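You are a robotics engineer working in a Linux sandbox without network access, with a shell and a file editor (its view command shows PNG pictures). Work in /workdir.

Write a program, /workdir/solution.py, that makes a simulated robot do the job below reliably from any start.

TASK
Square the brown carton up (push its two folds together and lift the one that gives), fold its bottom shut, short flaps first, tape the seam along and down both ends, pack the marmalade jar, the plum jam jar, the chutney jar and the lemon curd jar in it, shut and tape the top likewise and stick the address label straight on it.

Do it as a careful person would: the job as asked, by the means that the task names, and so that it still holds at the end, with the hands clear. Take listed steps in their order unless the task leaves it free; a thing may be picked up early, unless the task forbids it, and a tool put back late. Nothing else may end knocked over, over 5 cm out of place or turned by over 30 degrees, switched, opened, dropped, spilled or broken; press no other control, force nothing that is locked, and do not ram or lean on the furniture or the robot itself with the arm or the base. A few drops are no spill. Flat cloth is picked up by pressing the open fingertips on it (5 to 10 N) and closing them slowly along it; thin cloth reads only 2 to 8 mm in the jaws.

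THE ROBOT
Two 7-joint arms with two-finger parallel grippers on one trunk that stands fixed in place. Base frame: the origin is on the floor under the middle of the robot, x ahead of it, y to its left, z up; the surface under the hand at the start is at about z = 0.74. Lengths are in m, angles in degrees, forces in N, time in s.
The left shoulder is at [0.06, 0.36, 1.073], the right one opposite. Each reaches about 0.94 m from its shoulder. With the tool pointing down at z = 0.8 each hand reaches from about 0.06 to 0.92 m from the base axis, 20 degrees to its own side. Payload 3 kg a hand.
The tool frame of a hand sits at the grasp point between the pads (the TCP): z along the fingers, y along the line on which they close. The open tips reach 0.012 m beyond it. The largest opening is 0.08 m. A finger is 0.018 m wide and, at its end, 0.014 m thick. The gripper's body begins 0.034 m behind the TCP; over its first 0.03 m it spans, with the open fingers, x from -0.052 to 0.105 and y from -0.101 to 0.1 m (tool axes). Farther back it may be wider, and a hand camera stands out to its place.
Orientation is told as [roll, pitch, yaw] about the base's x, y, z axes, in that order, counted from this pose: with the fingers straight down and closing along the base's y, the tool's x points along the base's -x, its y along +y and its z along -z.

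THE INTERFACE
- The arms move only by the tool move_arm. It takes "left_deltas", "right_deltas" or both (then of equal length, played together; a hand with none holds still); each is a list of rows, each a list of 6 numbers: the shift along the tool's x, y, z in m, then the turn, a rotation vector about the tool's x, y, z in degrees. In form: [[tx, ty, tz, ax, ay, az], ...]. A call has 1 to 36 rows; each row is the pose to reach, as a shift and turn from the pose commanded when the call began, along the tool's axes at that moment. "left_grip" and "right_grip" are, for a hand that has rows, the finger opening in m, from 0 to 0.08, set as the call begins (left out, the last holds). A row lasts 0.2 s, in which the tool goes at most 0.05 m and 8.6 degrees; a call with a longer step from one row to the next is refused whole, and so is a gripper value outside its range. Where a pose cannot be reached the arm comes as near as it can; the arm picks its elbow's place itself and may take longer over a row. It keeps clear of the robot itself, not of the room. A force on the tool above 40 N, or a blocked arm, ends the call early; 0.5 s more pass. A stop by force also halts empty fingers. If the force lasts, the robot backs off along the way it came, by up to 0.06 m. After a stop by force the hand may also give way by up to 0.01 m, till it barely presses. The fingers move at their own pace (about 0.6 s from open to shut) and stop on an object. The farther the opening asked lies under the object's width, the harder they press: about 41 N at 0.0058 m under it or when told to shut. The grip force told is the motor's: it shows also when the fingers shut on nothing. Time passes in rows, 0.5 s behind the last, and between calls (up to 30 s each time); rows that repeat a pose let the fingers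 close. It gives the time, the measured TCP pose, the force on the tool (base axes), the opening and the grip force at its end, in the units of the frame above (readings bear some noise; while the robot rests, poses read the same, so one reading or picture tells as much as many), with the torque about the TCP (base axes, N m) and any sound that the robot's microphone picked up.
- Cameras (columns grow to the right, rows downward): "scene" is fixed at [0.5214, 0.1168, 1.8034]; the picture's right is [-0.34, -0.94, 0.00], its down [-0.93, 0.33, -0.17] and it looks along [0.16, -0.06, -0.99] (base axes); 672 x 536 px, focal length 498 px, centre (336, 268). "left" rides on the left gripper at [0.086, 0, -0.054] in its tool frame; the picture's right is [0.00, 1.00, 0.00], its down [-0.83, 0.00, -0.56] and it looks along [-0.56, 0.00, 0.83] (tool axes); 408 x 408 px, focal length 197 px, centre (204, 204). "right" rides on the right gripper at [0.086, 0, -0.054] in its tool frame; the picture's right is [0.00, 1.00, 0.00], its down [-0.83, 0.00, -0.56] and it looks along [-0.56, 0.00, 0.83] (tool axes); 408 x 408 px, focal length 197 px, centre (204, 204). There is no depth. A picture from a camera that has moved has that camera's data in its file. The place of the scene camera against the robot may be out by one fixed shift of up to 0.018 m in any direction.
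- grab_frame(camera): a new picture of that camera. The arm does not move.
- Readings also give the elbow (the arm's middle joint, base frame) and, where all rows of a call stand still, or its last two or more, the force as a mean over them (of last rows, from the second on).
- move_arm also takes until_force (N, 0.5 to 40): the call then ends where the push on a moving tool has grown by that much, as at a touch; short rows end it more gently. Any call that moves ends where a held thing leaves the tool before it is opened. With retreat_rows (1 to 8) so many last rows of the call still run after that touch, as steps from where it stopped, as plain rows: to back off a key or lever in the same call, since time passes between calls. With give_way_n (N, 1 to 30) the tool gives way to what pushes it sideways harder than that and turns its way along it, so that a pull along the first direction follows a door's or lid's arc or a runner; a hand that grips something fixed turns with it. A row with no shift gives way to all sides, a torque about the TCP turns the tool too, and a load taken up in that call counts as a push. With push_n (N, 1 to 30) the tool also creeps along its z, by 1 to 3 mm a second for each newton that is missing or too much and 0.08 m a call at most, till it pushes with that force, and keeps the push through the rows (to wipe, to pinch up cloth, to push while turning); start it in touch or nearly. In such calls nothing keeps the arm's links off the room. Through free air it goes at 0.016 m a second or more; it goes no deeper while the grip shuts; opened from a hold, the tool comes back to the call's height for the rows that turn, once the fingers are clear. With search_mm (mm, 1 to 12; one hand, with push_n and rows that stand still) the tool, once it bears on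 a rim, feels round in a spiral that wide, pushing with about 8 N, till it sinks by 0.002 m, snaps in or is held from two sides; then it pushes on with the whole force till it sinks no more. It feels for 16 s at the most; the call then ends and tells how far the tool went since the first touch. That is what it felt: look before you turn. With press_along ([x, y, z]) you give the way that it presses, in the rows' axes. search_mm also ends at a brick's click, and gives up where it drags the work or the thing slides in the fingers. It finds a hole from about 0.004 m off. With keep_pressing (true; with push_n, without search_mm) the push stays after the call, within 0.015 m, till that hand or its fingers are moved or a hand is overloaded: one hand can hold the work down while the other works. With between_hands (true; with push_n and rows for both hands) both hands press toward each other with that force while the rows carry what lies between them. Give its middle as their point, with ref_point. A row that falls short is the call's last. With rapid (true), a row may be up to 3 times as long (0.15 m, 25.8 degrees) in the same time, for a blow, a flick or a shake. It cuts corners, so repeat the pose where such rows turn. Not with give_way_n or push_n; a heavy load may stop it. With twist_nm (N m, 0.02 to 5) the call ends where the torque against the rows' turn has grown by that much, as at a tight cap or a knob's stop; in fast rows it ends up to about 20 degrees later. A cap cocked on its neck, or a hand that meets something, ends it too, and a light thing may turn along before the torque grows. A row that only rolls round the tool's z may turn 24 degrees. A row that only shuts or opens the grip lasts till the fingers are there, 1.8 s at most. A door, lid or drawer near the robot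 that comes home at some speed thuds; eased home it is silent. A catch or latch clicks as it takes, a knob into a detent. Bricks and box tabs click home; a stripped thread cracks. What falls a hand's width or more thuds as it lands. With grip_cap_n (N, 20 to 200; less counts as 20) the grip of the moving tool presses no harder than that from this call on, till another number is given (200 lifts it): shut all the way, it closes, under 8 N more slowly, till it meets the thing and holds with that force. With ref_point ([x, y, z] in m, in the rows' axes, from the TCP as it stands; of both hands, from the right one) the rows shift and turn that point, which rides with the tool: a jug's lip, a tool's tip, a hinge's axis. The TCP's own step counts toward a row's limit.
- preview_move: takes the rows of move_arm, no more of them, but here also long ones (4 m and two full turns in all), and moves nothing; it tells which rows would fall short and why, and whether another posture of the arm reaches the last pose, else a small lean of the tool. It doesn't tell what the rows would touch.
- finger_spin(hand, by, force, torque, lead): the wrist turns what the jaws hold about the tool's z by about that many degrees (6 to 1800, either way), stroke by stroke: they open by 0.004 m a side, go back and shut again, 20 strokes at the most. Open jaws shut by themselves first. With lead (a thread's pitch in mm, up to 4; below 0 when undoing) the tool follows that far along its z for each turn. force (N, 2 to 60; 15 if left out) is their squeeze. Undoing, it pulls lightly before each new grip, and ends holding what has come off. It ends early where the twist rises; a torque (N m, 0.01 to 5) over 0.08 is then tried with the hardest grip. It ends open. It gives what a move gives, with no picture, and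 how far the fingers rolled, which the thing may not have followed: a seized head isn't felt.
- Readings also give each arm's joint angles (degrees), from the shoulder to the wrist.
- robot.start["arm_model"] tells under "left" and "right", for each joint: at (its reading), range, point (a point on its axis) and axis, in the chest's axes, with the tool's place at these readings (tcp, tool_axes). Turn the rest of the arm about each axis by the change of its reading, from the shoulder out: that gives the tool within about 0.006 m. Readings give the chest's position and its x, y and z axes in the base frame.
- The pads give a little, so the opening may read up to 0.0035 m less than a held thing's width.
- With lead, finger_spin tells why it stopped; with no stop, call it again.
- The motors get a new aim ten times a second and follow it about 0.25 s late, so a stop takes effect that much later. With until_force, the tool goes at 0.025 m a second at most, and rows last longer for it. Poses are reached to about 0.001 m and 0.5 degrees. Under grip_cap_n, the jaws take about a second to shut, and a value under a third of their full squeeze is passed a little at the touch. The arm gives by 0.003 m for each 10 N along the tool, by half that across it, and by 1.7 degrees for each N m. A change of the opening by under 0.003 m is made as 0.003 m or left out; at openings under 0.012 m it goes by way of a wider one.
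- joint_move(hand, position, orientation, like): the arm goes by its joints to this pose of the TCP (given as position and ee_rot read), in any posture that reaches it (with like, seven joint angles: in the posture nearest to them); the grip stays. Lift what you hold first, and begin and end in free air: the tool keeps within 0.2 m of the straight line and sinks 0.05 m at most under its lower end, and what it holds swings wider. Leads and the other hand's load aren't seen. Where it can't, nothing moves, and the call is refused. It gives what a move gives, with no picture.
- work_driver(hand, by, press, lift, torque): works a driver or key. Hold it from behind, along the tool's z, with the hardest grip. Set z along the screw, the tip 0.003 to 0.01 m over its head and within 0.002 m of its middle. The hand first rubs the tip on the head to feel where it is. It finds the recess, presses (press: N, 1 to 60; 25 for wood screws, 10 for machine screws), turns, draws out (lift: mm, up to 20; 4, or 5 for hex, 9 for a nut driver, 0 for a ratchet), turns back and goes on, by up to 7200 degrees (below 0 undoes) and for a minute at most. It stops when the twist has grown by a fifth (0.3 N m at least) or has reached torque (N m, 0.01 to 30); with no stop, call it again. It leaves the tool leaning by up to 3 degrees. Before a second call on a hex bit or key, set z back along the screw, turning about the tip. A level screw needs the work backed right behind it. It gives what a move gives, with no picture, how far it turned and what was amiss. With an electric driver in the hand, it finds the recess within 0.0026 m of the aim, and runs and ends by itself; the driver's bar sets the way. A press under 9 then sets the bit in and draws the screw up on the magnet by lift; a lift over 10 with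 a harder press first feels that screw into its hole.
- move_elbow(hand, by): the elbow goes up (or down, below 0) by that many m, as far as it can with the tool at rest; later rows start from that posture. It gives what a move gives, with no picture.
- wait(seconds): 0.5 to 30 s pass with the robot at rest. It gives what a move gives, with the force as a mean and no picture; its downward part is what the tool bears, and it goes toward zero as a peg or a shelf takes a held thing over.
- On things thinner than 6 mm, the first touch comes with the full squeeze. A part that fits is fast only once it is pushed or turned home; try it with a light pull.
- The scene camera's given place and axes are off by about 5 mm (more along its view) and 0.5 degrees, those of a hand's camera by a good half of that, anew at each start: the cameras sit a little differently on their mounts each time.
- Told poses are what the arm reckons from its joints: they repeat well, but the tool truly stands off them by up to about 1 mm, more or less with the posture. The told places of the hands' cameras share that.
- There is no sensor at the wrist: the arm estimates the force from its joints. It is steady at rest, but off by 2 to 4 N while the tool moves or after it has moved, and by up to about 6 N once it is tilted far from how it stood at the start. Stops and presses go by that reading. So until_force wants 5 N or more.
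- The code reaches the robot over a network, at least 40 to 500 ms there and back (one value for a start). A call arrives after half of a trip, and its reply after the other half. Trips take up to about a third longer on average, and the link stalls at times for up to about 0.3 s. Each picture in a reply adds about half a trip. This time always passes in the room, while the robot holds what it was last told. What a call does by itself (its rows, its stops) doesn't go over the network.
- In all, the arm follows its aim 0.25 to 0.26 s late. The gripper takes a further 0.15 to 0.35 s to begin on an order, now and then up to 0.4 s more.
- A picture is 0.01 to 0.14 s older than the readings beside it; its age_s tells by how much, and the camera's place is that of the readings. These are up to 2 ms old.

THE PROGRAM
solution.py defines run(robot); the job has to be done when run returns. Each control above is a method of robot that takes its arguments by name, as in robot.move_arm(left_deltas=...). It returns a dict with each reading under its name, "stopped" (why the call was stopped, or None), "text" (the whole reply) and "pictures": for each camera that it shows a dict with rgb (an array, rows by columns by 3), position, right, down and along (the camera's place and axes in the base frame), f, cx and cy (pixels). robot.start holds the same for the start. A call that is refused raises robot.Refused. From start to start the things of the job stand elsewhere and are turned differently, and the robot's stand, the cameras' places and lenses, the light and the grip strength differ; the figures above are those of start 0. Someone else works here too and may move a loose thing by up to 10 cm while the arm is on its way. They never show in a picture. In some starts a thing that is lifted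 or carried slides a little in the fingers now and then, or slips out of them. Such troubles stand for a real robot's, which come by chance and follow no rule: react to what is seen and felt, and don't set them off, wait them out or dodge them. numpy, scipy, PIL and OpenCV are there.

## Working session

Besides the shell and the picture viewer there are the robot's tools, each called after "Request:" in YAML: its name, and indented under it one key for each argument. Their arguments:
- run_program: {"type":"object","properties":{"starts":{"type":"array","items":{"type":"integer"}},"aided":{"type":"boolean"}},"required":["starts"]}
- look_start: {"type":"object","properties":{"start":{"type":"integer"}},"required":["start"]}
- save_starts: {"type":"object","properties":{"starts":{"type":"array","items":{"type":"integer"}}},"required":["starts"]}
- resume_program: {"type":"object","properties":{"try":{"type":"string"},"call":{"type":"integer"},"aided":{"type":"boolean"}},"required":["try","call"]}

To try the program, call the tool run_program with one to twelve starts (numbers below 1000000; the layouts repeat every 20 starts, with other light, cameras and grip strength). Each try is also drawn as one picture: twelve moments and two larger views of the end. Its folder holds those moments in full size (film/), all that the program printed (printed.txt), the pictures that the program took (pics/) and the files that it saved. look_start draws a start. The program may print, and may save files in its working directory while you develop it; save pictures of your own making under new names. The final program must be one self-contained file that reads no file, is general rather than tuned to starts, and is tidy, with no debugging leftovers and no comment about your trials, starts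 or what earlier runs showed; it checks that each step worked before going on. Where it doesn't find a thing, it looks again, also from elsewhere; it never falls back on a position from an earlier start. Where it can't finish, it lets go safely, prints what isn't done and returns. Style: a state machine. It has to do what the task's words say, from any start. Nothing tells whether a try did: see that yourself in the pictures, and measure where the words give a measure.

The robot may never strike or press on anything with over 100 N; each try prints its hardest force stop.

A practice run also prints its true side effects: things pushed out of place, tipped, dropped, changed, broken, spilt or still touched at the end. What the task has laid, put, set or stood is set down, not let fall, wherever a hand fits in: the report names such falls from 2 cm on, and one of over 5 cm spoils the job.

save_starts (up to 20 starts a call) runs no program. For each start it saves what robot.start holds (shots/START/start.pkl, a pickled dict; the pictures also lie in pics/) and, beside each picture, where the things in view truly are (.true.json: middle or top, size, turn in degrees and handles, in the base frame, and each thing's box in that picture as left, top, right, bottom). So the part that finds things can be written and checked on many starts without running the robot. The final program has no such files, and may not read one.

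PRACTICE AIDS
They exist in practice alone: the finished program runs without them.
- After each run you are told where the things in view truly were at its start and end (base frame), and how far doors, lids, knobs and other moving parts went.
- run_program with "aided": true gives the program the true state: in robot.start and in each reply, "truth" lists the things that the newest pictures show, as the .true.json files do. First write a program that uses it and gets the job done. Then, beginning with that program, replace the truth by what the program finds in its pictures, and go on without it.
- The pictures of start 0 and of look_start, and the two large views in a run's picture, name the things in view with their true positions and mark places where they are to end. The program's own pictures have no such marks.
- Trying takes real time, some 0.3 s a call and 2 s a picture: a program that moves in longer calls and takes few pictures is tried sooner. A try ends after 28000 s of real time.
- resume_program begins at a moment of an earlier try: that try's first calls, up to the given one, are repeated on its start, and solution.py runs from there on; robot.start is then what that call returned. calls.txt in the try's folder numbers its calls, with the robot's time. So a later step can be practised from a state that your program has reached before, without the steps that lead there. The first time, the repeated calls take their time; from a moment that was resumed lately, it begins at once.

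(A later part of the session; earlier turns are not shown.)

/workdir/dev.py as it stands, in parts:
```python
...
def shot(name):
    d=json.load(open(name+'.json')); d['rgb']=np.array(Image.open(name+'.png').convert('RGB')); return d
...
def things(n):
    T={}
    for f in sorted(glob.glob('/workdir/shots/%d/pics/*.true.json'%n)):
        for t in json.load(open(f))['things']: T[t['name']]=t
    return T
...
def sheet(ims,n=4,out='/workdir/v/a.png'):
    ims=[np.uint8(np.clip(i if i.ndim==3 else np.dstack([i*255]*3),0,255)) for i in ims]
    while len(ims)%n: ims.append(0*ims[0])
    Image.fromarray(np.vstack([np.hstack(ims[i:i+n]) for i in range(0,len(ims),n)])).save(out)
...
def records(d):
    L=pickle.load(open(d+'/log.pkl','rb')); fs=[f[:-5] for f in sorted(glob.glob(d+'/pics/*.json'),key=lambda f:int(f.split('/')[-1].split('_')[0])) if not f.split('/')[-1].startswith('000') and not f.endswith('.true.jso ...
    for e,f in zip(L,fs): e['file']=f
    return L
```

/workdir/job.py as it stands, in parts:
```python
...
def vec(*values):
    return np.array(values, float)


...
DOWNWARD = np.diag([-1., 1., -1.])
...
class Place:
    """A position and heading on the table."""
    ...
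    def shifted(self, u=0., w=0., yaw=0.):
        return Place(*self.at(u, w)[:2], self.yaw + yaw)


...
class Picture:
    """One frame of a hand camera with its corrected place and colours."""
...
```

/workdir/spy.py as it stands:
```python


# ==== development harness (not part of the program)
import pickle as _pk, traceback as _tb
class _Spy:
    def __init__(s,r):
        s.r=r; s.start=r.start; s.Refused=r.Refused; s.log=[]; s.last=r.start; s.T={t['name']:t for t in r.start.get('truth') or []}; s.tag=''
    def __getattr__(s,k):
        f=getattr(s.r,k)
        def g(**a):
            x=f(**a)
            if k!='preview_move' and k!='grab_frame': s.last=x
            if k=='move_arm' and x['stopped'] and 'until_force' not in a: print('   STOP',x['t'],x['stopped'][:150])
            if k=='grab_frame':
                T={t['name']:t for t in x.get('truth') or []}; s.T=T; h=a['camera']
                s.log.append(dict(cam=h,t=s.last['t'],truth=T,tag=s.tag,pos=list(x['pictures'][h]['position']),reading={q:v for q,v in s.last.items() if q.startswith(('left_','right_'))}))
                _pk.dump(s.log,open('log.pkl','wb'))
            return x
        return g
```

Request:
run_program:
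  starts: [110,111,112,113,114,115,116,117,118,119]
  aided: true

```text
start 110: the program ran to its end; ended at 10 s after 9 calls; force stops 0; side effects: none; picture: runs/054_start110/film.png
truly, at the start (base frame, m): brown carton middle [0.467, -0.167, 0.742], turned -109.0 degrees; marmalade jar middle [0.33, 0.054, 0.771], turned -16.0 degrees; brown carton inside top [0.425, -0.153, 0.818], turned -109.0 degrees; plum jam jar middle [0.412, 0.049, 0.771], turned -7.0 degrees; chutney jar middle [0.335, 0.136, 0.771], turned 2.0 degrees; lemon curd jar middle [0.417, 0.131, 0.771], turned 11.0 degrees; address label middle [0.534, 0.095, 0.815], turned -87.0 degrees; carton leaflet middle [0.767, -0.269, 0.873], turned -104.0 degrees; label feeder middle [0.56, 0.096, 0.777], turned -87.0 degrees; brown carton left top flap middle [0.557, -0.167, 0.748], turned to 0.0 degrees (shut 90.0, open 0.0); brown carton front top flap middle [0.551, -0.196, 0.742], turned to 0.0 degrees (shut 90.0, open 0.0); brown carton back top flap middle [0.502, -0.338, 0.751], turned to 0.0 degrees (shut 90.0, open 0.0); brown carton left wall middle [0.477, -0.139, 0.748], turned to 2.0 degrees (shut 90.0, open 0.0); red tray middle [0.374, 0.092, 0.746], turned -4.0 degrees; brown carton back wall middle [0.418, -0.309, 0.751], turned to 178.0 degrees (shut 90.0, open 0.0); brown carton left bottom flap middle [0.397, -0.111, 0.748], turned to 0.0 degrees (shut 90.0, open 0.0)
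truly, at the end (base frame, m): brown carton middle [0.467, -0.167, 0.742], turned -109.0 degrees; marmalade jar middle [0.33, 0.054, 0.771], turned -16.0 degrees; brown carton inside top [0.425, -0.153, 0.818], turned -109.0 degrees; plum jam jar middle [0.412, 0.049, 0.771], turned -7.0 degrees; chutney jar middle [0.335, 0.136, 0.771], turned 2.0 degrees; lemon curd jar middle [0.417, 0.131, 0.771], turned 11.0 degrees; address label middle [0.534, 0.095, 0.815], turned -87.0 degrees; label feeder middle [0.56, 0.096, 0.777], turned -87.0 degrees; red tape gun middle [0.443, -0.534, 0.769], turned 17.0 degrees; brown carton right top flap middle [0.489, -0.365, 0.744], turned to -0.0 degrees (shut 90.0, open 0.0); brown carton back top flap middle [0.502, -0.338, 0.751], turned to 0.0 degrees (shut 90.0, open 0.0); brown carton right wall middle [0.408, -0.338, 0.744], turned to 2.0 degrees (shut 90.0, open 0.0); brown carton back wall middle [0.418, -0.309, 0.751], turned to 178.0 degrees (shut 90.0, open 0.0); red tray middle [0.374, 0.092, 0.746], turned -4.0 degrees; brown carton right bottom flap middle [0.328, -0.31, 0.744], turned to -0.0 degrees (shut 90.0, open 0.0); brown carton back bottom flap middle [0.334, -0.28, 0.751], turned to 0.0 degrees (shut 90.0, open 0.0)
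truly, parts that move: brown carton left top flap turns from 90 (shut) to 0 (open) degrees: 0 at the start, 0 to 0 on the way, 0 at the end; brown carton front top flap turns from 90 (shut) to 0 (open) degrees: 0 at the start, 0 to 0 on the way, 0 at the end; brown carton back top flap turns from 90 (shut) to 0 (open) degrees: 0 at the start, 0 to 0 on the way, 0 at the end; brown carton left wall turns from 90 (shut) to 0 (open) degrees: 2 at the start, 2 to 2 on the way, 2 at the end; brown carton back wall turns from 90 (shut) to 0 (open) degrees: 178 at the start, 178 to 178 on the way, 178 at the end; brown carton left bottom flap turns from 90 (shut) to 0 (open) degrees: 0 at the start, 0 to 0 on the way, 0 at the end; brown carton front bottom flap turns from 90 (shut) to 0 (open) degrees: 0 at the start, 0 to 0 on the way, 0 at the end; brown carton back bottom flap turns from 90 (shut) to 0 (open) degrees: 0 at the start, 0 to 0 on the way, 0 at the end

start 111: the program ran to its end; ended at 8 s after 9 calls; force stops 0; side effects: none; picture: runs/054_start111/film.png
truly, at the start (base frame, m): marmalade jar middle [0.348, 0.088, 0.771], turned -19.0 degrees; brown carton inside top [0.378, -0.33, 0.818], turned 2.0 degrees; plum jam jar middle [0.429, 0.078, 0.771], turned -10.0 degrees; chutney jar middle [0.358, 0.169, 0.771], turned -1.0 degrees; lemon curd jar middle [0.44, 0.159, 0.771], turned 8.0 degrees; address label middle [0.563, 0.066, 0.815], turned -97.0 degrees; brown carton back wall middle [0.526, -0.279, 0.751], turned to 178.0 degrees (shut 90.0, open 0.0); brown carton back bottom flap middle [0.53, -0.368, 0.751], turned to 0.0 degrees (shut 90.0, open 0.0); brown carton back top flap middle [0.522, -0.191,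 0.751], turned to 0.0 degrees (shut 90.0, open 0.0); brown carton left wall middle [0.346, -0.287, 0.748], turned to 2.0 degrees (shut 90.0, open 0.0); brown carton front bottom flap middle [0.38, -0.374, 0.742], turned to 0.0 degrees (shut 90.0, open 0.0); brown carton left bottom flap middle [0.35, -0.372, 0.748], turned to 0.0 degrees (shut 90.0, open 0.0); brown carton right top flap middle [0.553, -0.193, 0.744], turned to -0.0 degrees (shut 90.0, open 0.0); brown carton front top flap middle [0.373, -0.197, 0.742], turned to 0.0 degrees (shut 90.0, open 0.0); brown carton left top flap middle [0.343, -0.202, 0.748], turned to 0.0 degrees (shut 90.0, open 0.0); label feeder middle [0.588, 0.063, 0.777], turned -97.0 degrees
truly, at the end (base frame, m): marmalade jar middle [0.348, 0.088, 0.771], turned -19.0 degrees; brown carton inside top [0.378, -0.33, 0.818], turned 2.0 degrees; plum jam jar middle [0.429, 0.078, 0.771], turned -10.0 degrees; chutney jar middle [0.358, 0.169, 0.771], turned -1.0 degrees; lemon curd jar middle [0.44, 0.159, 0.771], turned 8.0 degrees; address label middle [0.563, 0.066, 0.815], turned -97.0 degrees; red tape gun middle [0.452, -0.537, 0.769], turned -14.0 degrees; label feeder middle [0.588, 0.063, 0.777], turned -97.0 degrees; brown carton back bottom flap middle [0.53, -0.368, 0.751], turned to 0.0 degrees (shut 90.0, open 0.0); brown carton front bottom flap middle [0.38, -0.374, 0.742], turned to 0.0 degrees (shut 90.0, open 0.0); brown carton left bottom flap middle [0.35, -0.372, 0.748], turned to 0.0 degrees (shut 90.0, open 0.0); red tray middle [0.394, 0.124, 0.746], turned -7.0 degrees; brown carton back wall middle [0.526, -0.279, 0.751], turned to 178.0 degrees (shut 90.0, open 0.0); brown carton left wall middle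 [0.346, -0.287, 0.748], turned to 2.0 degrees (shut 90.0, open 0.0); orange t-shirt middle [0.458, 0.464, 0.772], its own corners (two of the hem, then the upper outer ends) [[0.371, 0.457, 0.742], [0.444, 0.469, 0.741], [0.504, 0.366, 0.741], [0.4, 0.54, 0.741]], the middle of its top edge [0.546, 0.441, 0.742], 21% lying open; yellow tea towel middle [0.588, -0.837, 0.768], its own corners [[0.585, -0.88, 0.741], [0.556, -0.958, 0.741], [0.638, -0.842, 0.741], [0.634, -0.702, 0.741]], 19% lying open
truly, parts that move: brown carton back wall turns from 90 (shut) to 0 (open) degrees: 178 at the start, 178 to 178 on the way, 178 at the end; brown carton back bottom flap turns from 90 (shut) to 0 (open) degrees: 0 at the start, 0 to 0 on the way, 0 at the end; brown carton back top flap turns from 90 (shut) to 0 (open) degrees: 0 at the start, 0 to 0 on the way, 0 at the end; brown carton left wall turns from 90 (shut) to 0 (open) degrees: 2 at the start, 2 to 2 on the way, 2 at the end; brown carton front bottom flap turns from 90 (shut) to 0 (open) degrees: 0 at the start, 0 to 0 on the way, 0 at the end; brown carton left bottom flap turns from 90 (shut) to 0 (open) degrees: 0 at the start, 0 to 0 on the way, 0 at the end; brown carton right top flap turns from 90 (shut) to 0 (open) degrees: -0 at the start, -0 to -0 on the way, -0 at the end; brown carton front top flap turns from 90 (shut) to 0 (open) degrees: 0 at the start, 0 to 0 on the way, 0 at the end

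start 112: the program ran to its end; ended at 7 s after 9 calls; force stops 0; side effects: none; picture: runs/054_start112/film.png
truly, at the start (base frame, m): marmalade jar middle [0.355, 0.095, 0.771], turned -118.0 degrees; brown carton inside top [0.354, -0.201, 0.818], turned -84.0 degrees; plum jam jar middle [0.333, 0.016, 0.771], turned -109.0 degrees; chutney jar middle [0.434, 0.073, 0.771], turned -100.0 degrees; lemon curd jar middle [0.412, -0.006, 0.771], turned -91.0 degrees; address label middle [0.559, 0.031, 0.815], turned -90.0 degrees; brown carton back top flap middle [0.502, -0.336, 0.751], turned to 0.0 degrees (shut 90.0, open 0.0); label feeder middle [0.585, 0.031, 0.777], turned -90.0 degrees; brown carton back wall middle [0.414, -0.345, 0.751], turned to 178.0 degrees (shut 90.0, open 0.0); brown carton front top flap middle [0.487, -0.187, 0.742], turned to 0.0 degrees (shut 90.0, open 0.0); brown carton left top flap middle [0.48, -0.157, 0.748], turned to 0.0 degrees (shut 90.0, open 0.0); brown carton left wall middle [0.395, -0.166, 0.748], turned to 2.0 degrees (shut 90.0, open 0.0); brown carton back bottom flap middle [0.326, -0.354, 0.751], turned to 0.0 degrees (shut 90.0, open 0.0); red tape gun middle [0.442, -0.523, 0.769], turned 14.0 degrees; brown carton front bottom flap middle [0.31, -0.205, 0.742], turned to 0.0 degrees (shut 90.0, open 0.0); brown carton left bottom flap middle [0.311, -0.175, 0.748], turned to 0.0 degrees (shut 90.0, open 0.0)
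truly, at the end (base frame, m): marmalade jar middle [0.355, 0.095, 0.771], turned -118.0 degrees; brown carton inside top [0.354, -0.201, 0.818], turned -84.0 degrees; plum jam jar middle [0.333, 0.016, 0.771], turned -109.0 degrees; chutney jar middle [0.434, 0.073, 0.771], turned -100.0 degrees; lemon curd jar middle [0.412, -0.006, 0.771], turned -91.0 degrees; address label middle [0.559, 0.031, 0.815], turned -90.0 degrees; red tape gun middle [0.442, -0.523, 0.769], turned 14.0 degrees; label feeder middle [0.585, 0.031, 0.777], turned -90.0 degrees; brown carton right wall middle [0.417, -0.375, 0.744], turned to 2.0 degrees (shut 90.0, open 0.0); brown carton back wall middle [0.414, -0.345, 0.751], turned to 178.0 degrees (shut 90.0, open 0.0); brown carton right bottom flap middle [0.333, -0.384, 0.744], turned to -0.0 degrees (shut 90.0, open 0.0); brown carton back top flap middle [0.502, -0.336, 0.751], turned to 0.0 degrees (shut 90.0, open 0.0); brown carton back bottom flap middle [0.326, -0.354, 0.751], turned to 0.0 degrees (shut 90.0, open 0.0); red tray middle [0.383, 0.045, 0.746], turned -106.0 degrees; carton leaflet middle [0.787, -0.169, 0.873], turned -96.0 degrees; orange t-shirt middle [0.458, 0.464, 0.772], its own corners (two of the hem, then the upper outer ends) [[0.371, 0.457, 0.742], [0.444, 0.469, 0.741], [0.504, 0.366, 0.741], [0.4, 0.54, 0.741]], the middle of its top edge [0.546, 0.441, 0.742], 21% lying open
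truly, parts that move: brown carton back top flap turns from 90 (shut) to 0 (open) degrees: 0 at the start, 0 to 0 on the way, 0 at the end; brown carton back wall turns from 90 (shut) to 0 (open) degrees: 178 at the start, 178 to 178 on the way, 178 at the end; brown carton front top flap turns from 90 (shut) to 0 (open) degrees: 0 at the start, 0 to 0 on the way, 0 at the end; brown carton left top flap turns from 90 (shut) to 0 (open) degrees: 0 at the start, 0 to 0 on the way, 0 at the end; brown carton left wall turns from 90 (shut) to 0 (open) degrees: 2 at the start, 2 to 2 on the way, 2 at the end; brown carton back bottom flap turns from 90 (shut) to 0 (open) degrees: 0 at the start, 0 to 0 on the way, 0 at the end; brown carton front bottom flap turns from 90 (shut) to 0 (open) degrees: 0 at the start, 0 to 0 on the way, 0 at the end; brown carton left bottom flap turns from 90 (shut) to 0 (open) degrees: 0 at the start, 0 to 0 on the way, 0 at the end

start 113: the program ran to its end; ended at 10 s after 9 calls; force stops 0; side effects: none; picture: runs/054_start113/film.png
truly, at the start (base frame, m): brown carton middle [0.518, -0.04, 0.742], turned -106.0 degrees; marmalade jar middle [0.431, 0.357, 0.771], turned -113.0 degrees; brown carton inside top [0.475, -0.028, 0.818], turned -106.0 degrees; plum jam jar middle [0.415, 0.277, 0.771], turned -104.0 degrees; chutney jar middle [0.511, 0.341, 0.771], turned -95.0 degrees; lemon curd jar middle [0.495, 0.261, 0.771], turned -86.0 degrees; address label middle [0.651, 0.201, 0.815], turned -80.0 degrees; red tray middle [0.463, 0.309, 0.746], turned -101.0 degrees; brown carton left top flap middle [0.608, -0.036, 0.748], turned to 0.0 degrees (shut 90.0, open 0.0); brown carton front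 top flap middle [0.603, -0.066, 0.742], turned to 0.0 degrees (shut 90.0, open 0.0); orange t-shirt middle [0.558, 0.614, 0.772], its own corners (two of the hem, then the upper outer ends) [[0.471, 0.607, 0.742], [0.544, 0.619, 0.741], [0.604, 0.516, 0.741], [0.5, 0.69, 0.741]], the middle of its top edge [0.646, 0.591, 0.742], 21% lying open; brown carton back top flap middle [0.561, -0.209, 0.751], turned to 0.0 degrees (shut 90.0, open 0.0); brown carton left wall middle [0.526, -0.012, 0.748], turned to 2.0 degrees (shut 90.0, open 0.0); carton leaflet middle [0.882, -0.132, 0.873], turned -104.0 degrees; label feeder middle [0.677, 0.206, 0.777], turned -80.0 degrees; brown carton back wall middle [0.475, -0.184, 0.751], turned to 178.0 degrees (shut 90.0, open 0.0)
truly, at the end (base frame, m): brown carton middle [0.518, -0.04, 0.742], turned -106.0 degrees; marmalade jar middle [0.431, 0.357, 0.771], turned -113.0 degrees; brown carton inside top [0.475, -0.028, 0.818], turned -106.0 degrees; plum jam jar middle [0.415, 0.277, 0.771], turned -104.0 degrees; chutney jar middle [0.511, 0.341, 0.771], turned -95.0 degrees; lemon curd jar middle [0.495, 0.261, 0.771], turned -86.0 degrees; address label middle [0.651, 0.201, 0.815], turned -80.0 degrees; label feeder middle [0.677, 0.206, 0.777], turned -80.0 degrees; red tape gun middle [0.552, -0.395, 0.769], turned 1.0 degrees; brown carton left wall middle [0.526, -0.012, 0.748], turned to 2.0 degrees (shut 90.0, open 0.0); brown carton left top flap middle [0.608, -0.036, 0.748], turned to 0.0 degrees (shut 90.0, open 0.0); brown carton left bottom flap middle [0.445, 0.012, 0.748], turned to 0.0 degrees (shut 90.0, open 0.0); red tray middle [0.463, 0.309, 0.746], turned -101.0 degrees; brown carton front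 top flap middle [0.603, -0.066, 0.742], turned to 0.0 degrees (shut 90.0, open 0.0); brown carton front bottom flap middle [0.433, -0.015, 0.742], turned to 0.0 degrees (shut 90.0, open 0.0); yellow tea towel middle [0.688, -0.687, 0.768], its own corners [[0.685, -0.729, 0.741], [0.656, -0.808, 0.741], [0.738, -0.692, 0.741], [0.734, -0.552, 0.741]], 19% lying open
truly, parts that move: brown carton left top flap turns from 90 (shut) to 0 (open) degrees: 0 at the start, 0 to 0 on the way, 0 at the end; brown carton front top flap turns from 90 (shut) to 0 (open) degrees: 0 at the start, 0 to 0 on the way, 0 at the end; brown carton back top flap turns from 90 (shut) to 0 (open) degrees: 0 at the start, 0 to 0 on the way, 0 at the end; brown carton left wall turns from 90 (shut) to 0 (open) degrees: 2 at the start, 2 to 2 on the way, 2 at the end; brown carton back wall turns from 90 (shut) to 0 (open) degrees: 178 at the start, 178 to 178 on the way, 178 at the end; brown carton left bottom flap turns from 90 (shut) to 0 (open) degrees: 0 at the start, 0 to 0 on the way, 0 at the end; brown carton front bottom flap turns from 90 (shut) to 0 (open) degrees: 0 at the start, 0 to 0 on the way, 0 at the end; brown carton back bottom flap turns from 90 (shut) to 0 (open) degrees: 0 at the start, 0 to 0 on the way, 0 at the end

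start 114: the program ran to its end; ended at 12 s after 9 calls; force stops 0; side effects: none; picture: runs/054_start114/film.png
truly, at the start (base frame, m): brown carton middle [0.491, -0.128, 0.742], turned -74.0 degrees; marmalade jar middle [0.445, 0.159, 0.771], turned 60.0 degrees; brown carton inside top [0.448, -0.14, 0.818], turned -74.0 degrees; plum jam jar middle [0.471, 0.237, 0.771], turned 69.0 degrees; chutney jar middle [0.367, 0.185, 0.771], turned 78.0 degrees; lemon curd jar middle [0.393, 0.263, 0.771], turned 87.0 degrees; address label middle [0.6, 0.134, 0.815], turned -105.0 degrees; carton leaflet middle [0.833, -0.14, 0.873], turned -93.0 degrees; brown carton back top flap middle [0.618, -0.248, 0.751], turned to 0.0 degrees (shut 90.0, open 0.0); brown carton back wall middle [0.532, -0.272, 0.751], turned to 178.0 degrees (shut 90.0, open 0.0); brown carton front top flap middle [0.577, -0.104, 0.742], turned to 0.0 degrees (shut 90.0, open 0.0); brown carton left top flap middle [0.565, -0.076, 0.748], turned to 0.0 degrees (shut 90.0, open 0.0); orange t-shirt middle [0.508, 0.514, 0.772], its own corners (two of the hem, then the upper outer ends) [[0.421, 0.507, 0.742], [0.494, 0.519, 0.741], [0.554, 0.416, 0.741], [0.45, 0.59, 0.741]], the middle of its top edge [0.596, 0.491, 0.742], 21% lying open; brown carton left wall middle [0.483, -0.099, 0.748], turned to 2.0 degrees (shut 90.0, open 0.0); red tray middle [0.419, 0.211, 0.746], turned 72.0 degrees; brown carton back bottom flap middle [0.447, -0.296, 0.751], turned to 0.0 degrees (shut 90.0, open 0.0)
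truly, at the end (base frame, m): brown carton middle [0.491, -0.128, 0.742], turned -74.0 degrees; marmalade jar middle [0.445, 0.159, 0.771], turned 60.0 degrees; brown carton inside top [0.448, -0.14, 0.818], turned -74.0 degrees; plum jam jar middle [0.471, 0.237, 0.771], turned 69.0 degrees; chutney jar middle [0.367, 0.185, 0.771], turned 78.0 degrees; lemon curd jar middle [0.393, 0.263, 0.771], turned 87.0 degrees; address label middle [0.6, 0.134, 0.815], turned -105.0 degrees; label feeder middle [0.625, 0.127, 0.777], turned -105.0 degrees; red tape gun middle [0.502, -0.515, 0.769], turned 2.0 degrees; red tray middle [0.419, 0.211, 0.746], turned 72.0 degrees; brown carton right bottom flap middle [0.459, -0.324, 0.744], turned to -0.0 degrees (shut 90.0, open 0.0); brown carton back bottom flap middle [0.447, -0.296, 0.751], turned to 0.0 degrees (shut 90.0, open 0.0); brown carton left top flap middle [0.565, -0.076, 0.748], turned to 0.0 degrees (shut 90.0, open 0.0); brown carton back wall middle [0.532, -0.272, 0.751], turned to 178.0 degrees (shut 90.0, open 0.0); brown carton front top flap middle [0.577, -0.104, 0.742], turned to 0.0 degrees (shut 90.0, open 0.0); brown carton left wall middle [0.483, -0.099, 0.748], turned to 2.0 degrees (shut 90.0, open 0.0)
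truly, parts that move: brown carton back top flap turns from 90 (shut) to 0 (open) degrees: 0 at the start, 0 to 0 on the way, 0 at the end; brown carton back wall turns from 90 (shut) to 0 (open) degrees: 178 at the start, 178 to 178 on the way, 178 at the end; brown carton front top flap turns from 90 (shut) to 0 (open) degrees: 0 at the start, 0 to 0 on the way, 0 at the end; brown carton left top flap turns from 90 (shut) to 0 (open) degrees: 0 at the start, 0 to 0 on the way, 0 at the end; brown carton left wall turns from 90 (shut) to 0 (open) degrees: 2 at the start, 2 to 2 on the way, 2 at the end; brown carton back bottom flap turns from 90 (shut) to 0 (open) degrees: 0 at the start, 0 to 0 on the way, 0 at the end; brown carton front bottom flap turns from 90 (shut) to 0 (open) degrees: 0 at the start, 0 to 0 on the way, 0 at the end; brown carton left bottom flap turns from 90 (shut) to 0 (open) degrees: 0 at the start, 0 to 0 on the way, 0 at the end

start 115: the program ran to its end; ended at 8 s after 9 calls; force stops 0; side effects: none; picture: runs/054_start115/film.png
truly, at the start (base frame, m): brown carton middle [0.415, -0.14, 0.742], turned -90.0 degrees; marmalade jar middle [0.348, 0.191, 0.771], turned -121.0 degrees; brown carton inside top [0.37, -0.14, 0.818], turned -90.0 degrees; plum jam jar middle [0.322, 0.114, 0.771], turned -112.0 degrees; chutney jar middle [0.426, 0.165, 0.771], turned -103.0 degrees; lemon curd jar middle [0.4, 0.087, 0.771], turned -94.0 degrees; address label middle [0.539, 0.115, 0.815], turned -90.0 degrees; brown carton front top flap middle [0.504, -0.14, 0.742], turned to 0.0 degrees (shut 90.0, open 0.0); carton leaflet middle [0.76, -0.215, 0.873], turned -90.0 degrees; brown carton back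 top flap middle [0.504, -0.29, 0.751], turned to 0.0 degrees (shut 90.0, open 0.0); brown carton left top flap middle [0.5, -0.11, 0.748], turned to 0.0 degrees (shut 90.0, open 0.0); label feeder middle [0.565, 0.115, 0.777], turned -90.0 degrees; brown carton left wall middle [0.415, -0.11, 0.748], turned to 2.0 degrees (shut 90.0, open 0.0); brown carton back wall middle [0.415, -0.29, 0.751], turned to 178.0 degrees (shut 90.0, open 0.0); red tray middle [0.374, 0.139, 0.746], turned -109.0 degrees; brown carton left bottom flap middle [0.33, -0.11, 0.748], turned to 0.0 degrees (shut 90.0, open 0.0)
truly, at the end (base frame, m): brown carton middle [0.415, -0.14, 0.742], turned -90.0 degrees; marmalade jar middle [0.348, 0.191, 0.771], turned -121.0 degrees; brown carton inside top [0.37, -0.14, 0.818], turned -90.0 degrees; plum jam jar middle [0.322, 0.114, 0.771], turned -112.0 degrees; chutney jar middle [0.426, 0.165, 0.771], turned -103.0 degrees; lemon curd jar middle [0.4, 0.087, 0.771], turned -94.0 degrees; address label middle [0.539, 0.115, 0.815], turned -90.0 degrees; label feeder middle [0.565, 0.115, 0.777], turned -90.0 degrees; red tape gun middle [0.44, -0.535, 0.769], turned 10.0 degrees; brown carton right wall middle [0.415, -0.32, 0.744], turned to 2.0 degrees (shut 90.0, open 0.0); brown carton right top flap middle [0.5, -0.32, 0.744], turned to -0.0 degrees (shut 90.0, open 0.0); brown carton back wall middle [0.415, -0.29, 0.751], turned to 178.0 degrees (shut 90.0, open 0.0); red tray middle [0.374, 0.139, 0.746], turned -109.0 degrees; brown carton back top flap middle [0.504, -0.29, 0.751], turned to 0.0 degrees (shut 90.0, open 0.0); brown carton right bottom flap middle [0.33, -0.32, 0.744], turned to -0.0 degrees (shut 90.0, open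 0.0); brown carton back bottom flap middle [0.326, -0.29, 0.751], turned to 0.0 degrees (shut 90.0, open 0.0)
truly, parts that move: brown carton front top flap turns from 90 (shut) to 0 (open) degrees: 0 at the start, 0 to 0 on the way, 0 at the end; brown carton back top flap turns from 90 (shut) to 0 (open) degrees: 0 at the start, 0 to 0 on the way, 0 at the end; brown carton left top flap turns from 90 (shut) to 0 (open) degrees: 0 at the start, 0 to 0 on the way, 0 at the end; brown carton left wall turns from 90 (shut) to 0 (open) degrees: 2 at the start, 2 to 2 on the way, 2 at the end; brown carton back wall turns from 90 (shut) to 0 (open) degrees: 178 at the start, 178 to 178 on the way, 178 at the end; brown carton left bottom flap turns from 90 (shut) to 0 (open) degrees: 0 at the start, 0 to 0 on the way, 0 at the end; brown carton back bottom flap turns from 90 (shut) to 0 (open) degrees: 0 at the start, 0 to 0 on the way, 0 at the end; brown carton front bottom flap turns from 90 (shut) to 0 (open) degrees: 0 at the start, 0 to 0 on the way, 0 at the end

start 116: the program ran to its end; ended at 11 s after 9 calls; force stops 0; side effects: none; picture: runs/054_start116/film.png
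truly, at the start (base frame, m): marmalade jar middle [0.336, 0.057, 0.771], turned -100.0 degrees; brown carton inside top [0.407, -0.221, 0.818], turned -76.0 degrees; plum jam jar middle [0.339, -0.025, 0.771], turned -91.0 degrees; chutney jar middle [0.418, 0.06, 0.771], turned -82.0 degrees; lemon curd jar middle [0.421, -0.022, 0.771], turned -73.0 degrees; address label middle [0.54, -0.004, 0.815], turned -97.0 degrees; brown carton back top flap middle [0.572, -0.335, 0.751], turned to 0.0 degrees (shut 90.0, open 0.0); brown carton back wall middle [0.486, -0.356, 0.751], turned to 178.0 degrees (shut 90.0, open 0.0); carton leaflet middle [0.798, -0.32, 0.873], turned -91.0 degrees; label feeder middle [0.566, -0.007, 0.777], turned -97.0 degrees; brown carton back bottom flap middle [0.399, -0.377, 0.751], turned to 0.0 degrees (shut 90.0, open 0.0); brown carton front top flap middle [0.537, -0.189, 0.742], turned to 0.0 degrees (shut 90.0, open 0.0); brown carton left top flap middle [0.526, -0.161, 0.748], turned to 0.0 degrees (shut 90.0, open 0.0); brown carton left wall middle [0.443, -0.181, 0.748], turned to 2.0 degrees (shut 90.0, open 0.0); brown carton front bottom flap middle [0.364, -0.231, 0.742], turned to 0.0 degrees (shut 90.0, open 0.0); brown carton left bottom flap middle [0.361, -0.201, 0.748], turned to 0.0 degrees (shut 90.0, open 0.0)
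truly, at the end (base frame, m): marmalade jar middle [0.336, 0.057, 0.771], turned -100.0 degrees; brown carton inside top [0.407, -0.221, 0.818], turned -76.0 degrees; plum jam jar middle [0.339, -0.025, 0.771], turned -91.0 degrees; chutney jar middle [0.418, 0.06, 0.771], turned -82.0 degrees; lemon curd jar middle [0.421, -0.022, 0.771], turned -73.0 degrees; address label middle [0.54, -0.004, 0.815], turned -97.0 degrees; red tape gun middle [0.418, -0.649, 0.769], turned 12.0 degrees; label feeder middle [0.566, -0.007, 0.777], turned -97.0 degrees; brown carton back bottom flap middle [0.399, -0.377, 0.751], turned to 0.0 degrees (shut 90.0, open 0.0); brown carton back wall middle [0.486, -0.356, 0.751], turned to 178.0 degrees (shut 90.0, open 0.0); brown carton back top flap middle [0.572, -0.335, 0.751], turned to 0.0 degrees (shut 90.0, open 0.0); red tray middle [0.378, 0.017, 0.746], turned -88.0 degrees; orange t-shirt middle [0.458, 0.414, 0.772], its own corners (two of the hem, then the upper outer ends) [[0.371, 0.407, 0.742], [0.444, 0.419, 0.741], [0.504, 0.316, 0.741], [0.4, 0.49, 0.741]], the middle of its top edge [0.546, 0.391, 0.742], 21% lying open; brown carton front bottom flap middle [0.364, -0.231, 0.742], turned to 0.0 degrees (shut 90.0, open 0.0); brown carton left top flap middle [0.526, -0.161, 0.748], turned to 0.0 degrees (shut 90.0, open 0.0); brown carton left bottom flap middle [0.361, -0.201, 0.748], turned to 0.0 degrees (shut 90.0, open 0.0)
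truly, parts that move: brown carton back top flap turns from 90 (shut) to 0 (open) degrees: 0 at the start, 0 to 0 on the way, 0 at the end; brown carton back wall turns from 90 (shut) to 0 (open) degrees: 178 at the start, 178 to 178 on the way, 178 at the end; brown carton back bottom flap turns from 90 (shut) to 0 (open) degrees: 0 at the start, 0 to 0 on the way, 0 at the end; brown carton front top flap turns from 90 (shut) to 0 (open) degrees: 0 at the start, 0 to 0 on the way, 0 at the end; brown carton left top flap turns from 90 (shut) to 0 (open) degrees: 0 at the start, 0 to 0 on the way, 0 at the end; brown carton left wall turns from 90 (shut) to 0 (open) degrees: 2 at the start, 2 to 2 on the way, 2 at the end; brown carton front bottom flap turns from 90 (shut) to 0 (open) degrees: 0 at the start, 0 to 0 on the way, 0 at the end; brown carton left bottom flap turns from 90 (shut) to 0 (open) degrees: 0 at the start, 0 to 0 on the way, 0 at the end

start 117: the program ran to its end; ended at 8 s after 9 calls; force stops 0; side effects: none; picture: runs/054_start117/film.png
truly, at the start (base frame, m): marmalade jar middle [0.399, -0.045, 0.771], turned 75.0 degrees; brown carton inside top [0.348, -0.236, 0.818], turned -100.0 degrees; plum jam jar middle [0.403, 0.036, 0.771], turned 84.0 degrees; chutney jar middle [0.318, -0.041, 0.771], turned 93.0 degrees; lemon curd jar middle [0.322, 0.04, 0.771], turned 102.0 degrees; address label middle [0.541, 0.006, 0.815], turned -85.0 degrees; brown carton back wall middle [0.366, -0.392, 0.751], turned to 178.0 degrees (shut 90.0, open 0.0); brown carton back top flap middle [0.453, -0.407, 0.751], turned to 0.0 degrees (shut 90.0, open 0.0); brown carton front top flap middle [0.479, -0.26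, 0.742], turned to 0.0 degrees (shut 90.0, open 0.0); brown carton left wall middle [0.397, -0.214, 0.748], turned to 2.0 degrees (shut 90.0, open 0.0); brown carton left top flap middle [0.481, -0.229, 0.748], turned to 0.0 degrees (shut 90.0, open 0.0); brown carton back bottom flap middle [0.278, -0.376, 0.751], turned to 0.0 degrees (shut 90.0, open 0.0); label feeder middle [0.567, 0.008, 0.777], turned -85.0 degrees; brown carton front bottom flap middle [0.305, -0.228, 0.742], turned to 0.0 degrees (shut 90.0, open 0.0); brown carton left bottom flap middle [0.314, -0.199, 0.748], turned to 0.0 degrees (shut 90.0, open 0.0); red tape gun middle [0.461, -0.624, 0.769], turned 6.0 degrees
truly, at the end (base frame, m): marmalade jar middle [0.399, -0.045, 0.771], turned 75.0 degrees; brown carton inside top [0.348, -0.236, 0.818], turned -100.0 degrees; plum jam jar middle [0.403, 0.036, 0.771], turned 84.0 degrees; chutney jar middle [0.318, -0.041, 0.771], turned 93.0 degrees; lemon curd jar middle [0.322, 0.04, 0.771], turned 102.0 degrees; address label middle [0.541, 0.006, 0.815], turned -85.0 degrees; red tape gun middle [0.461, -0.624, 0.769], turned 6.0 degrees; label feeder middle [0.567, 0.008, 0.777], turned -85.0 degrees; brown carton back top flap middle [0.453, -0.407, 0.751], turned to 0.0 degrees (shut 90.0, open 0.0); brown carton back wall middle [0.366, -0.392, 0.751], turned to 178.0 degrees (shut 90.0, open 0.0); brown carton back bottom flap middle [0.278, -0.376, 0.751], turned to 0.0 degrees (shut 90.0, open 0.0); brown carton front top flap middle [0.479, -0.26, 0.742], turned to 0.0 degrees (shut 90.0, open 0.0); orange t-shirt middle [0.458, 0.414, 0.772], its own corners (two of the hem, then the upper outer ends) [[0.371, 0.407, 0.742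], [0.444, 0.419, 0.741], [0.504, 0.316, 0.741], [0.4, 0.49, 0.741]], the middle of its top edge [0.546, 0.391, 0.742], 21% lying open; red tray middle [0.361, -0.002, 0.746], turned 87.0 degrees; brown carton left top flap middle [0.481, -0.229, 0.748], turned to 0.0 degrees (shut 90.0, open 0.0); brown carton left wall middle [0.397, -0.214, 0.748], turned to 2.0 degrees (shut 90.0, open 0.0)
truly, parts that move: brown carton back wall turns from 90 (shut) to 0 (open) degrees: 178 at the start, 178 to 178 on the way, 178 at the end; brown carton back top flap turns from 90 (shut) to 0 (open) degrees: 0 at the start, 0 to 0 on the way, 0 at the end; brown carton front top flap turns from 90 (shut) to 0 (open) degrees: 0 at the start, 0 to 0 on the way, 0 at the end; brown carton left wall turns from 90 (shut) to 0 (open) degrees: 2 at the start, 2 to 2 on the way, 2 at the end; brown carton left top flap turns from 90 (shut) to 0 (open) degrees: 0 at the start, 0 to 0 on the way, 0 at the end; brown carton back bottom flap turns from 90 (shut) to 0 (open) degrees: 0 at the start, 0 to 0 on the way, 0 at the end; brown carton front bottom flap turns from 90 (shut) to 0 (open) degrees: 0 at the start, 0 to 0 on the way, 0 at the end; brown carton left bottom flap turns from 90 (shut) to 0 (open) degrees: 0 at the start, 0 to 0 on the way, 0 at the end

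start 118: the program ran to its end; ended at 9 s after 9 calls; force stops 0; side effects: none; picture: runs/054_start118/film.png
truly, at the start (base frame, m): brown carton middle [0.414, -0.186, 0.742], turned -98.0 degrees; marmalade jar middle [0.301, 0.132, 0.771], turned -59.0 degrees; brown carton inside top [0.37, -0.18, 0.818], turned -98.0 degrees; plum jam jar middle [0.357, 0.071, 0.771], turned -50.0 degrees; chutney jar middle [0.361, 0.187, 0.771], turned -41.0 degrees; lemon curd jar middle [0.417, 0.127, 0.771], turned -32.0 degrees; address label middle [0.547, 0.102, 0.815], turned -98.0 degrees; brown carton front top flap middle [0.502, -0.199, 0.742], turned to 0.0 degrees (shut 90.0, open 0.0); brown carton left top flap middle [0.503, -0.168, 0.748], turned to 0.0 degrees (shut 90.0, open 0.0); carton leaflet middle [0.783, -0.201, 0.873], turned -91.0 degrees; brown carton back top flap middle [0.482, -0.347, 0.751], turned to 0.0 degrees (shut 90.0, open 0.0); brown carton left wall middle [0.418, -0.157, 0.748], turned to 2.0 degrees (shut 90.0, open 0.0); orange t-shirt middle [0.458, 0.464, 0.772], its own corners (two of the hem, then the upper outer ends) [[0.371, 0.457, 0.742], [0.444, 0.469, 0.741], [0.504, 0.366, 0.741], [0.4, 0.54, 0.741]], the middle of its top edge [0.546, 0.441, 0.742], 21% lying open; label feeder middle [0.572, 0.099, 0.777], turned -98.0 degrees; brown carton back wall middle [0.394, -0.335, 0.751], turned to 178.0 degrees (shut 90.0, open 0.0); brown carton left bottom flap middle [0.334, -0.145, 0.748], turned to 0.0 degrees (shut 90.0, open 0.0)
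truly, at the end (base frame, m): brown carton middle [0.414, -0.186, 0.742], turned -98.0 degrees; marmalade jar middle [0.301, 0.132, 0.771], turned -59.0 degrees; brown carton inside top [0.37, -0.18, 0.818], turned -98.0 degrees; plum jam jar middle [0.357, 0.071, 0.771], turned -50.0 degrees; chutney jar middle [0.361, 0.187, 0.771], turned -41.0 degrees; lemon curd jar middle [0.417, 0.127, 0.771], turned -32.0 degrees; address label middle [0.547, 0.102, 0.815], turned -98.0 degrees; label feeder middle [0.572, 0.099, 0.777], turned -98.0 degrees; red tape gun middle [0.431, -0.522, 0.769], turned 12.0 degrees; brown carton right wall middle [0.39, -0.365, 0.744], turned to 2.0 degrees (shut 90.0, open 0.0); brown carton back top flap middle [0.482, -0.347, 0.751], turned to 0.0 degrees (shut 90.0, open 0.0); brown carton back wall middle [0.394, -0.335, 0.751], turned to 178.0 degrees (shut 90.0, open 0.0); brown carton right bottom flap middle [0.306, -0.353, 0.744], turned to -0.0 degrees (shut 90.0, open 0.0); brown carton back bottom flap middle [0.306, -0.323, 0.751], turned to 0.0 degrees (shut 90.0, open 0.0); red tray middle [0.359, 0.129, 0.746], turned -47.0 degrees; orange t-shirt middle [0.458, 0.464, 0.772], its own corners (two of the hem, then the upper outer ends) [[0.371, 0.457, 0.742], [0.444, 0.469, 0.741], [0.504, 0.366, 0.741], [0.4, 0.54, 0.741]], the middle of its top edge [0.546, 0.441, 0.742], 21% lying open
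truly, parts that move: brown carton front top flap turns from 90 (shut) to 0 (open) degrees: 0 at the start, 0 to 0 on the way, 0 at the end; brown carton left top flap turns from 90 (shut) to 0 (open) degrees: 0 at the start, 0 to 0 on the way, 0 at the end; brown carton back top flap turns from 90 (shut) to 0 (open) degrees: 0 at the start, 0 to 0 on the way, 0 at the end; brown carton left wall turns from 90 (shut) to 0 (open) degrees: 2 at the start, 2 to 2 on the way, 2 at the end; brown carton back wall turns from 90 (shut) to 0 (open) degrees: 178 at the start, 178 to 178 on the way, 178 at the end; brown carton left bottom flap turns from 90 (shut) to 0 (open) degrees: 0 at the start, 0 to 0 on the way, 0 at the end; brown carton front bottom flap turns from 90 (shut) to 0 (open) degrees: 0 at the start, 0 to 0 on the way, 0 at the end; brown carton back bottom flap turns from 90 (shut) to 0 (open) degrees: 0 at the start, 0 to 0 on the way, 0 at the end

start 119: the program ran to its end; ended at 9 s after 9 calls; force stops 0; side effects: none; picture: runs/054_start119/film.png
truly, at the start (base frame, m): brown carton middle [0.506, -0.109, 0.742], turned -58.0 degrees; marmalade jar middle [0.427, 0.114, 0.771], turned 63.0 degrees; brown carton inside top [0.468, -0.133, 0.818], turned -58.0 degrees; plum jam jar middle [0.448, 0.193, 0.771], turned 72.0 degrees; chutney jar middle [0.348, 0.135, 0.771], turned 81.0 degrees; lemon curd jar middle [0.369, 0.215, 0.771], turned 90.0 degrees; address label middle [0.612, 0.106, 0.815], turned -102.0 degrees; carton leaflet middle [0.854, -0.162, 0.873], turned -82.0 degrees; brown carton back top flap middle [0.661, -0.187, 0.751], turned to 0.0 degrees (shut 90.0, open 0.0); brown carton back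 wall middle [0.586, -0.235, 0.751], turned to 178.0 degrees (shut 90.0, open 0.0); label feeder middle [0.637, 0.1, 0.777], turned -102.0 degrees; brown carton front top flap middle [0.58, -0.061, 0.742], turned to 0.0 degrees (shut 90.0, open 0.0); brown carton left top flap middle [0.561, -0.038, 0.748], turned to 0.0 degrees (shut 90.0, open 0.0); brown carton left wall middle [0.489, -0.083, 0.748], turned to 2.0 degrees (shut 90.0, open 0.0); brown carton back bottom flap middle [0.511, -0.283, 0.751], turned to 0.0 degrees (shut 90.0, open 0.0); brown carton front bottom flap middle [0.431, -0.156, 0.742], turned to 0.0 degrees (shut 90.0, open 0.0)
truly, at the end (base frame, m): brown carton middle [0.506, -0.109, 0.742], turned -58.0 degrees; marmalade jar middle [0.427, 0.114, 0.771], turned 63.0 degrees; brown carton inside top [0.468, -0.133, 0.818], turned -58.0 degrees; plum jam jar middle [0.448, 0.193, 0.771], turned 72.0 degrees; chutney jar middle [0.348, 0.135, 0.771], turned 81.0 degrees; lemon curd jar middle [0.369, 0.215, 0.771], turned 90.0 degrees; address label middle [0.612, 0.106, 0.815], turned -102.0 degrees; label feeder middle [0.637, 0.1, 0.777], turned -102.0 degrees; red tape gun middle [0.477, -0.566, 0.769], turned -1.0 degrees; brown carton left top flap middle [0.561, -0.038, 0.748], turned to 0.0 degrees (shut 90.0, open 0.0); red tray middle [0.398, 0.164, 0.746], turned 75.0 degrees; brown carton front top flap middle [0.58, -0.061, 0.742], turned to 0.0 degrees (shut 90.0, open 0.0); brown carton right bottom flap middle [0.531, -0.306, 0.744], turned to -0.0 degrees (shut 90.0, open 0.0); brown carton back bottom flap middle [0.511, -0.283, 0.751], turned to 0.0 degrees (shut 90.0, open 0.0); brown carton left wall middle [0.489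, -0.083, 0.748], turned to 2.0 degrees (shut 90.0, open 0.0); yellow tea towel middle [0.638, -0.787, 0.768], its own corners [[0.635, -0.829, 0.741], [0.606, -0.908, 0.741], [0.688, -0.792, 0.741], [0.684, -0.652, 0.741]], 19% lying open
truly, parts that move: brown carton back top flap turns from 90 (shut) to 0 (open) degrees: 0 at the start, 0 to 0 on the way, 0 at the end; brown carton back wall turns from 90 (shut) to 0 (open) degrees: 178 at the start, 178 to 178 on the way, 178 at the end; brown carton front top flap turns from 90 (shut) to 0 (open) degrees: 0 at the start, 0 to 0 on the way, 0 at the end; brown carton left top flap turns from 90 (shut) to 0 (open) degrees: 0 at the start, 0 to 0 on the way, 0 at the end; brown carton left wall turns from 90 (shut) to 0 (open) degrees: 2 at the start, 2 to 2 on the way, 2 at the end; brown carton back bottom flap turns from 90 (shut) to 0 (open) degrees: 0 at the start, 0 to 0 on the way, 0 at the end; brown carton front bottom flap turns from 90 (shut) to 0 (open) degrees: 0 at the start, 0 to 0 on the way, 0 at the end; brown carton left bottom flap turns from 90 (shut) to 0 (open) degrees: 0 at the start, 0 to 0 on the way, 0 at the end
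```

```bash
cd /workdir
cat > layouts.py <<'E'
from dev import *
GUNS=[(.72,-.525,5),(.546,-.497,6),(.469,-.616,16),(.551,-.565,8),(.561,-.637,-9),(.54,-.528,3),(.44,-.535,10),(.474,-.618,13),(.49,-.523,-12),(.438,-.577,8),(.443,-.534,17),(.452,-.537,-14),(.442,-.523,14),(.552,-.395,1),(.502,-.515,2),(.44,-.535,10),(.418,-.649,12),(.461,-.624,6),(.431,-.522,12),(.477,-.566,-1)]
def rundir(n): return '/workdir/runs/%s_start%d'%('053' if n<10 else '054',100+n)
def truth(n):
    T=things(n)
    for e in records(rundir(n)): T.update(e['truth'])
    t=T['brown carton inside']; p=Place(*t['top'][:2],t['yaw']).shifted(.075,.045)
    if 'brown carton' in T: p=Place(*T['brown carton']['centre'][:2],t['yaw']).shifted(.075,0)
    P=lambda k:Place(*T[k]['centre'][:2],T[k]['yaw']) if k in T else None
    return dict(flat=p,gun=Place(*GUNS[n]),tray=P('red tray'),feeder=P('label feeder'),label=P('address label'),leaflet=P('carton leaflet'),jars=[P(k+' jar') for k in('marmalade','plum jam','chutney','lemon curd')])
def pictures(d):
    L=records(d); out=[]; cal={}
    for e in L:
        h=e['cam']; s=shot(e['file']); r=e['reading']
        tool=(vec(*r[h+'_position']),Rotation.from_euler('xyz',r[h+'_ee_rot'],degrees=True).as_matrix()@DOWNWARD)
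        if h not in cal: cal[h]=calibration(s,tool)
        p=Picture(s,tool,r[h+'_finger_gap'],*cal[h]); p.log=e; out.append(p)
    return out
if __name__=='__main__':
    for n in range(20):
        t=truth(n); print('%2d'%n,*['%s %s'%(k[:4],'%.2f %5.2f %4.0f |'%(p.x,p.y,p.yaw) if p else ' '*15+' |') for k,p in t.items() if k not in('jars','label')])
E
python3 layouts.py
```

```text
 0 flat 0.72 -0.25  -79 | gun 0.72 -0.53    5 | tray 0.65  0.19 -107 | feed 0.87  0.10  -85 | leaf                 |
 1 flat 0.52 -0.21 -115 | gun 0.55 -0.50    6 | tray 0.47  0.16  111 | feed 0.67  0.13  -93 | leaf                 |
 2 flat 0.50 -0.21 -103 | gun 0.47 -0.62   16 | tray 0.41  0.10   -3 | feed 0.62  0.09  -64 | leaf 0.82 -0.27  -74 |
 3 flat 0.53 -0.27  -95 | gun 0.55 -0.56    8 | tray 0.47  0.12  -86 | feed 0.69  0.12 -120 | leaf 0.86 -0.25  -88 |
 4 flat 0.52 -0.30 -104 | gun 0.56 -0.64   -9 | tray 0.47  0.04 -112 | feed 0.68  0.03  -96 | leaf                 |
 5 flat 0.51 -0.26  -77 | gun 0.54 -0.53    3 | tray 0.50  0.10  -91 | feed 0.67  0.12  -87 | leaf 0.86 -0.29  -82 |
 6 flat 0.41 -0.22  -90 | gun 0.44 -0.54   10 | tray 0.36  0.10  -90 | feed 0.56  0.12  -90 | leaf 0.76 -0.21  -90 |
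 7 flat 0.54 -0.29  -73 | gun 0.47 -0.62   13 | tray 0.41  0.09  169 | feed 0.62  0.06  -78 | leaf                 |
 8 flat 0.43 -0.23  -99 | gun 0.49 -0.52  -12 | tray 0.41  0.12   47 | feed 0.63  0.15  -81 | leaf 0.82 -0.25  -94 |
 9 flat 0.43 -0.22  -98 | gun 0.44 -0.58    8 | tray 0.37  0.10  -98 | feed 0.55  0.06  -86 | leaf 0.80 -0.15  -87 |
10 flat 0.44 -0.24 -109 | gun 0.44 -0.53   17 | tray 0.37  0.09   -4 | feed 0.56  0.10  -87 | leaf 0.77 -0.27 -104 |
11 flat 0.45 -0.28    2 | gun 0.45 -0.54  -14 | tray 0.39  0.12   -7 | feed 0.59  0.06  -97 | leaf 0.81 -0.22  -85 |
12 flat 0.41 -0.27  -84 | gun 0.44 -0.52   14 | tray 0.38  0.04 -106 | feed 0.58  0.03  -90 | leaf 0.79 -0.17  -96 |
13 flat 0.50 -0.11 -106 | gun 0.55 -0.40    1 | tray 0.46  0.31 -101 | feed 0.68  0.21  -80 | leaf                 |
14 flat 0.51 -0.20  -74 | gun 0.50 -0.52    2 | tray 0.42  0.21   72 | feed 0.62  0.13 -105 | leaf 0.83 -0.14  -93 |
15 flat 0.41 -0.22  -90 | gun 0.44 -0.54   10 | tray 0.37  0.14 -109 | feed 0.56  0.12  -90 | leaf 0.76 -0.21  -90 |
16 flat 0.47 -0.28  -76 | gun 0.42 -0.65   12 | tray 0.38  0.02  -88 | feed 0.57 -0.01  -97 | leaf 0.80 -0.32  -91 |
17 flat 0.38 -0.32 -100 | gun 0.46 -0.62    6 | tray 0.36 -0.00   87 | feed 0.57  0.01  -85 | leaf 0.79 -0.36  -82 |
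18 flat 0.40 -0.26  -98 | gun 0.43 -0.52   12 | tray 0.36  0.13  -47 | feed 0.57  0.10  -98 | leaf 0.78 -0.20  -91 |
19 flat 0.55 -0.17  -58 | gun 0.48 -0.57   -1 | tray 0.40  0.16   75 | feed 0.64  0.10 -102 | leaf 0.85 -0.16  -82 |
```

```bash
cd /workdir && python3 - <<'E'
from layouts import *
ims=[]
for n,k in((2,2),(8,2),(13,2),(17,2),(5,3),(11,3),(7,5),(14,4)):
    ims.append(shot(records(rundir(n))[k]['file'])['rgb'])
sheet(ims)
E
```

```text
(no output)
```

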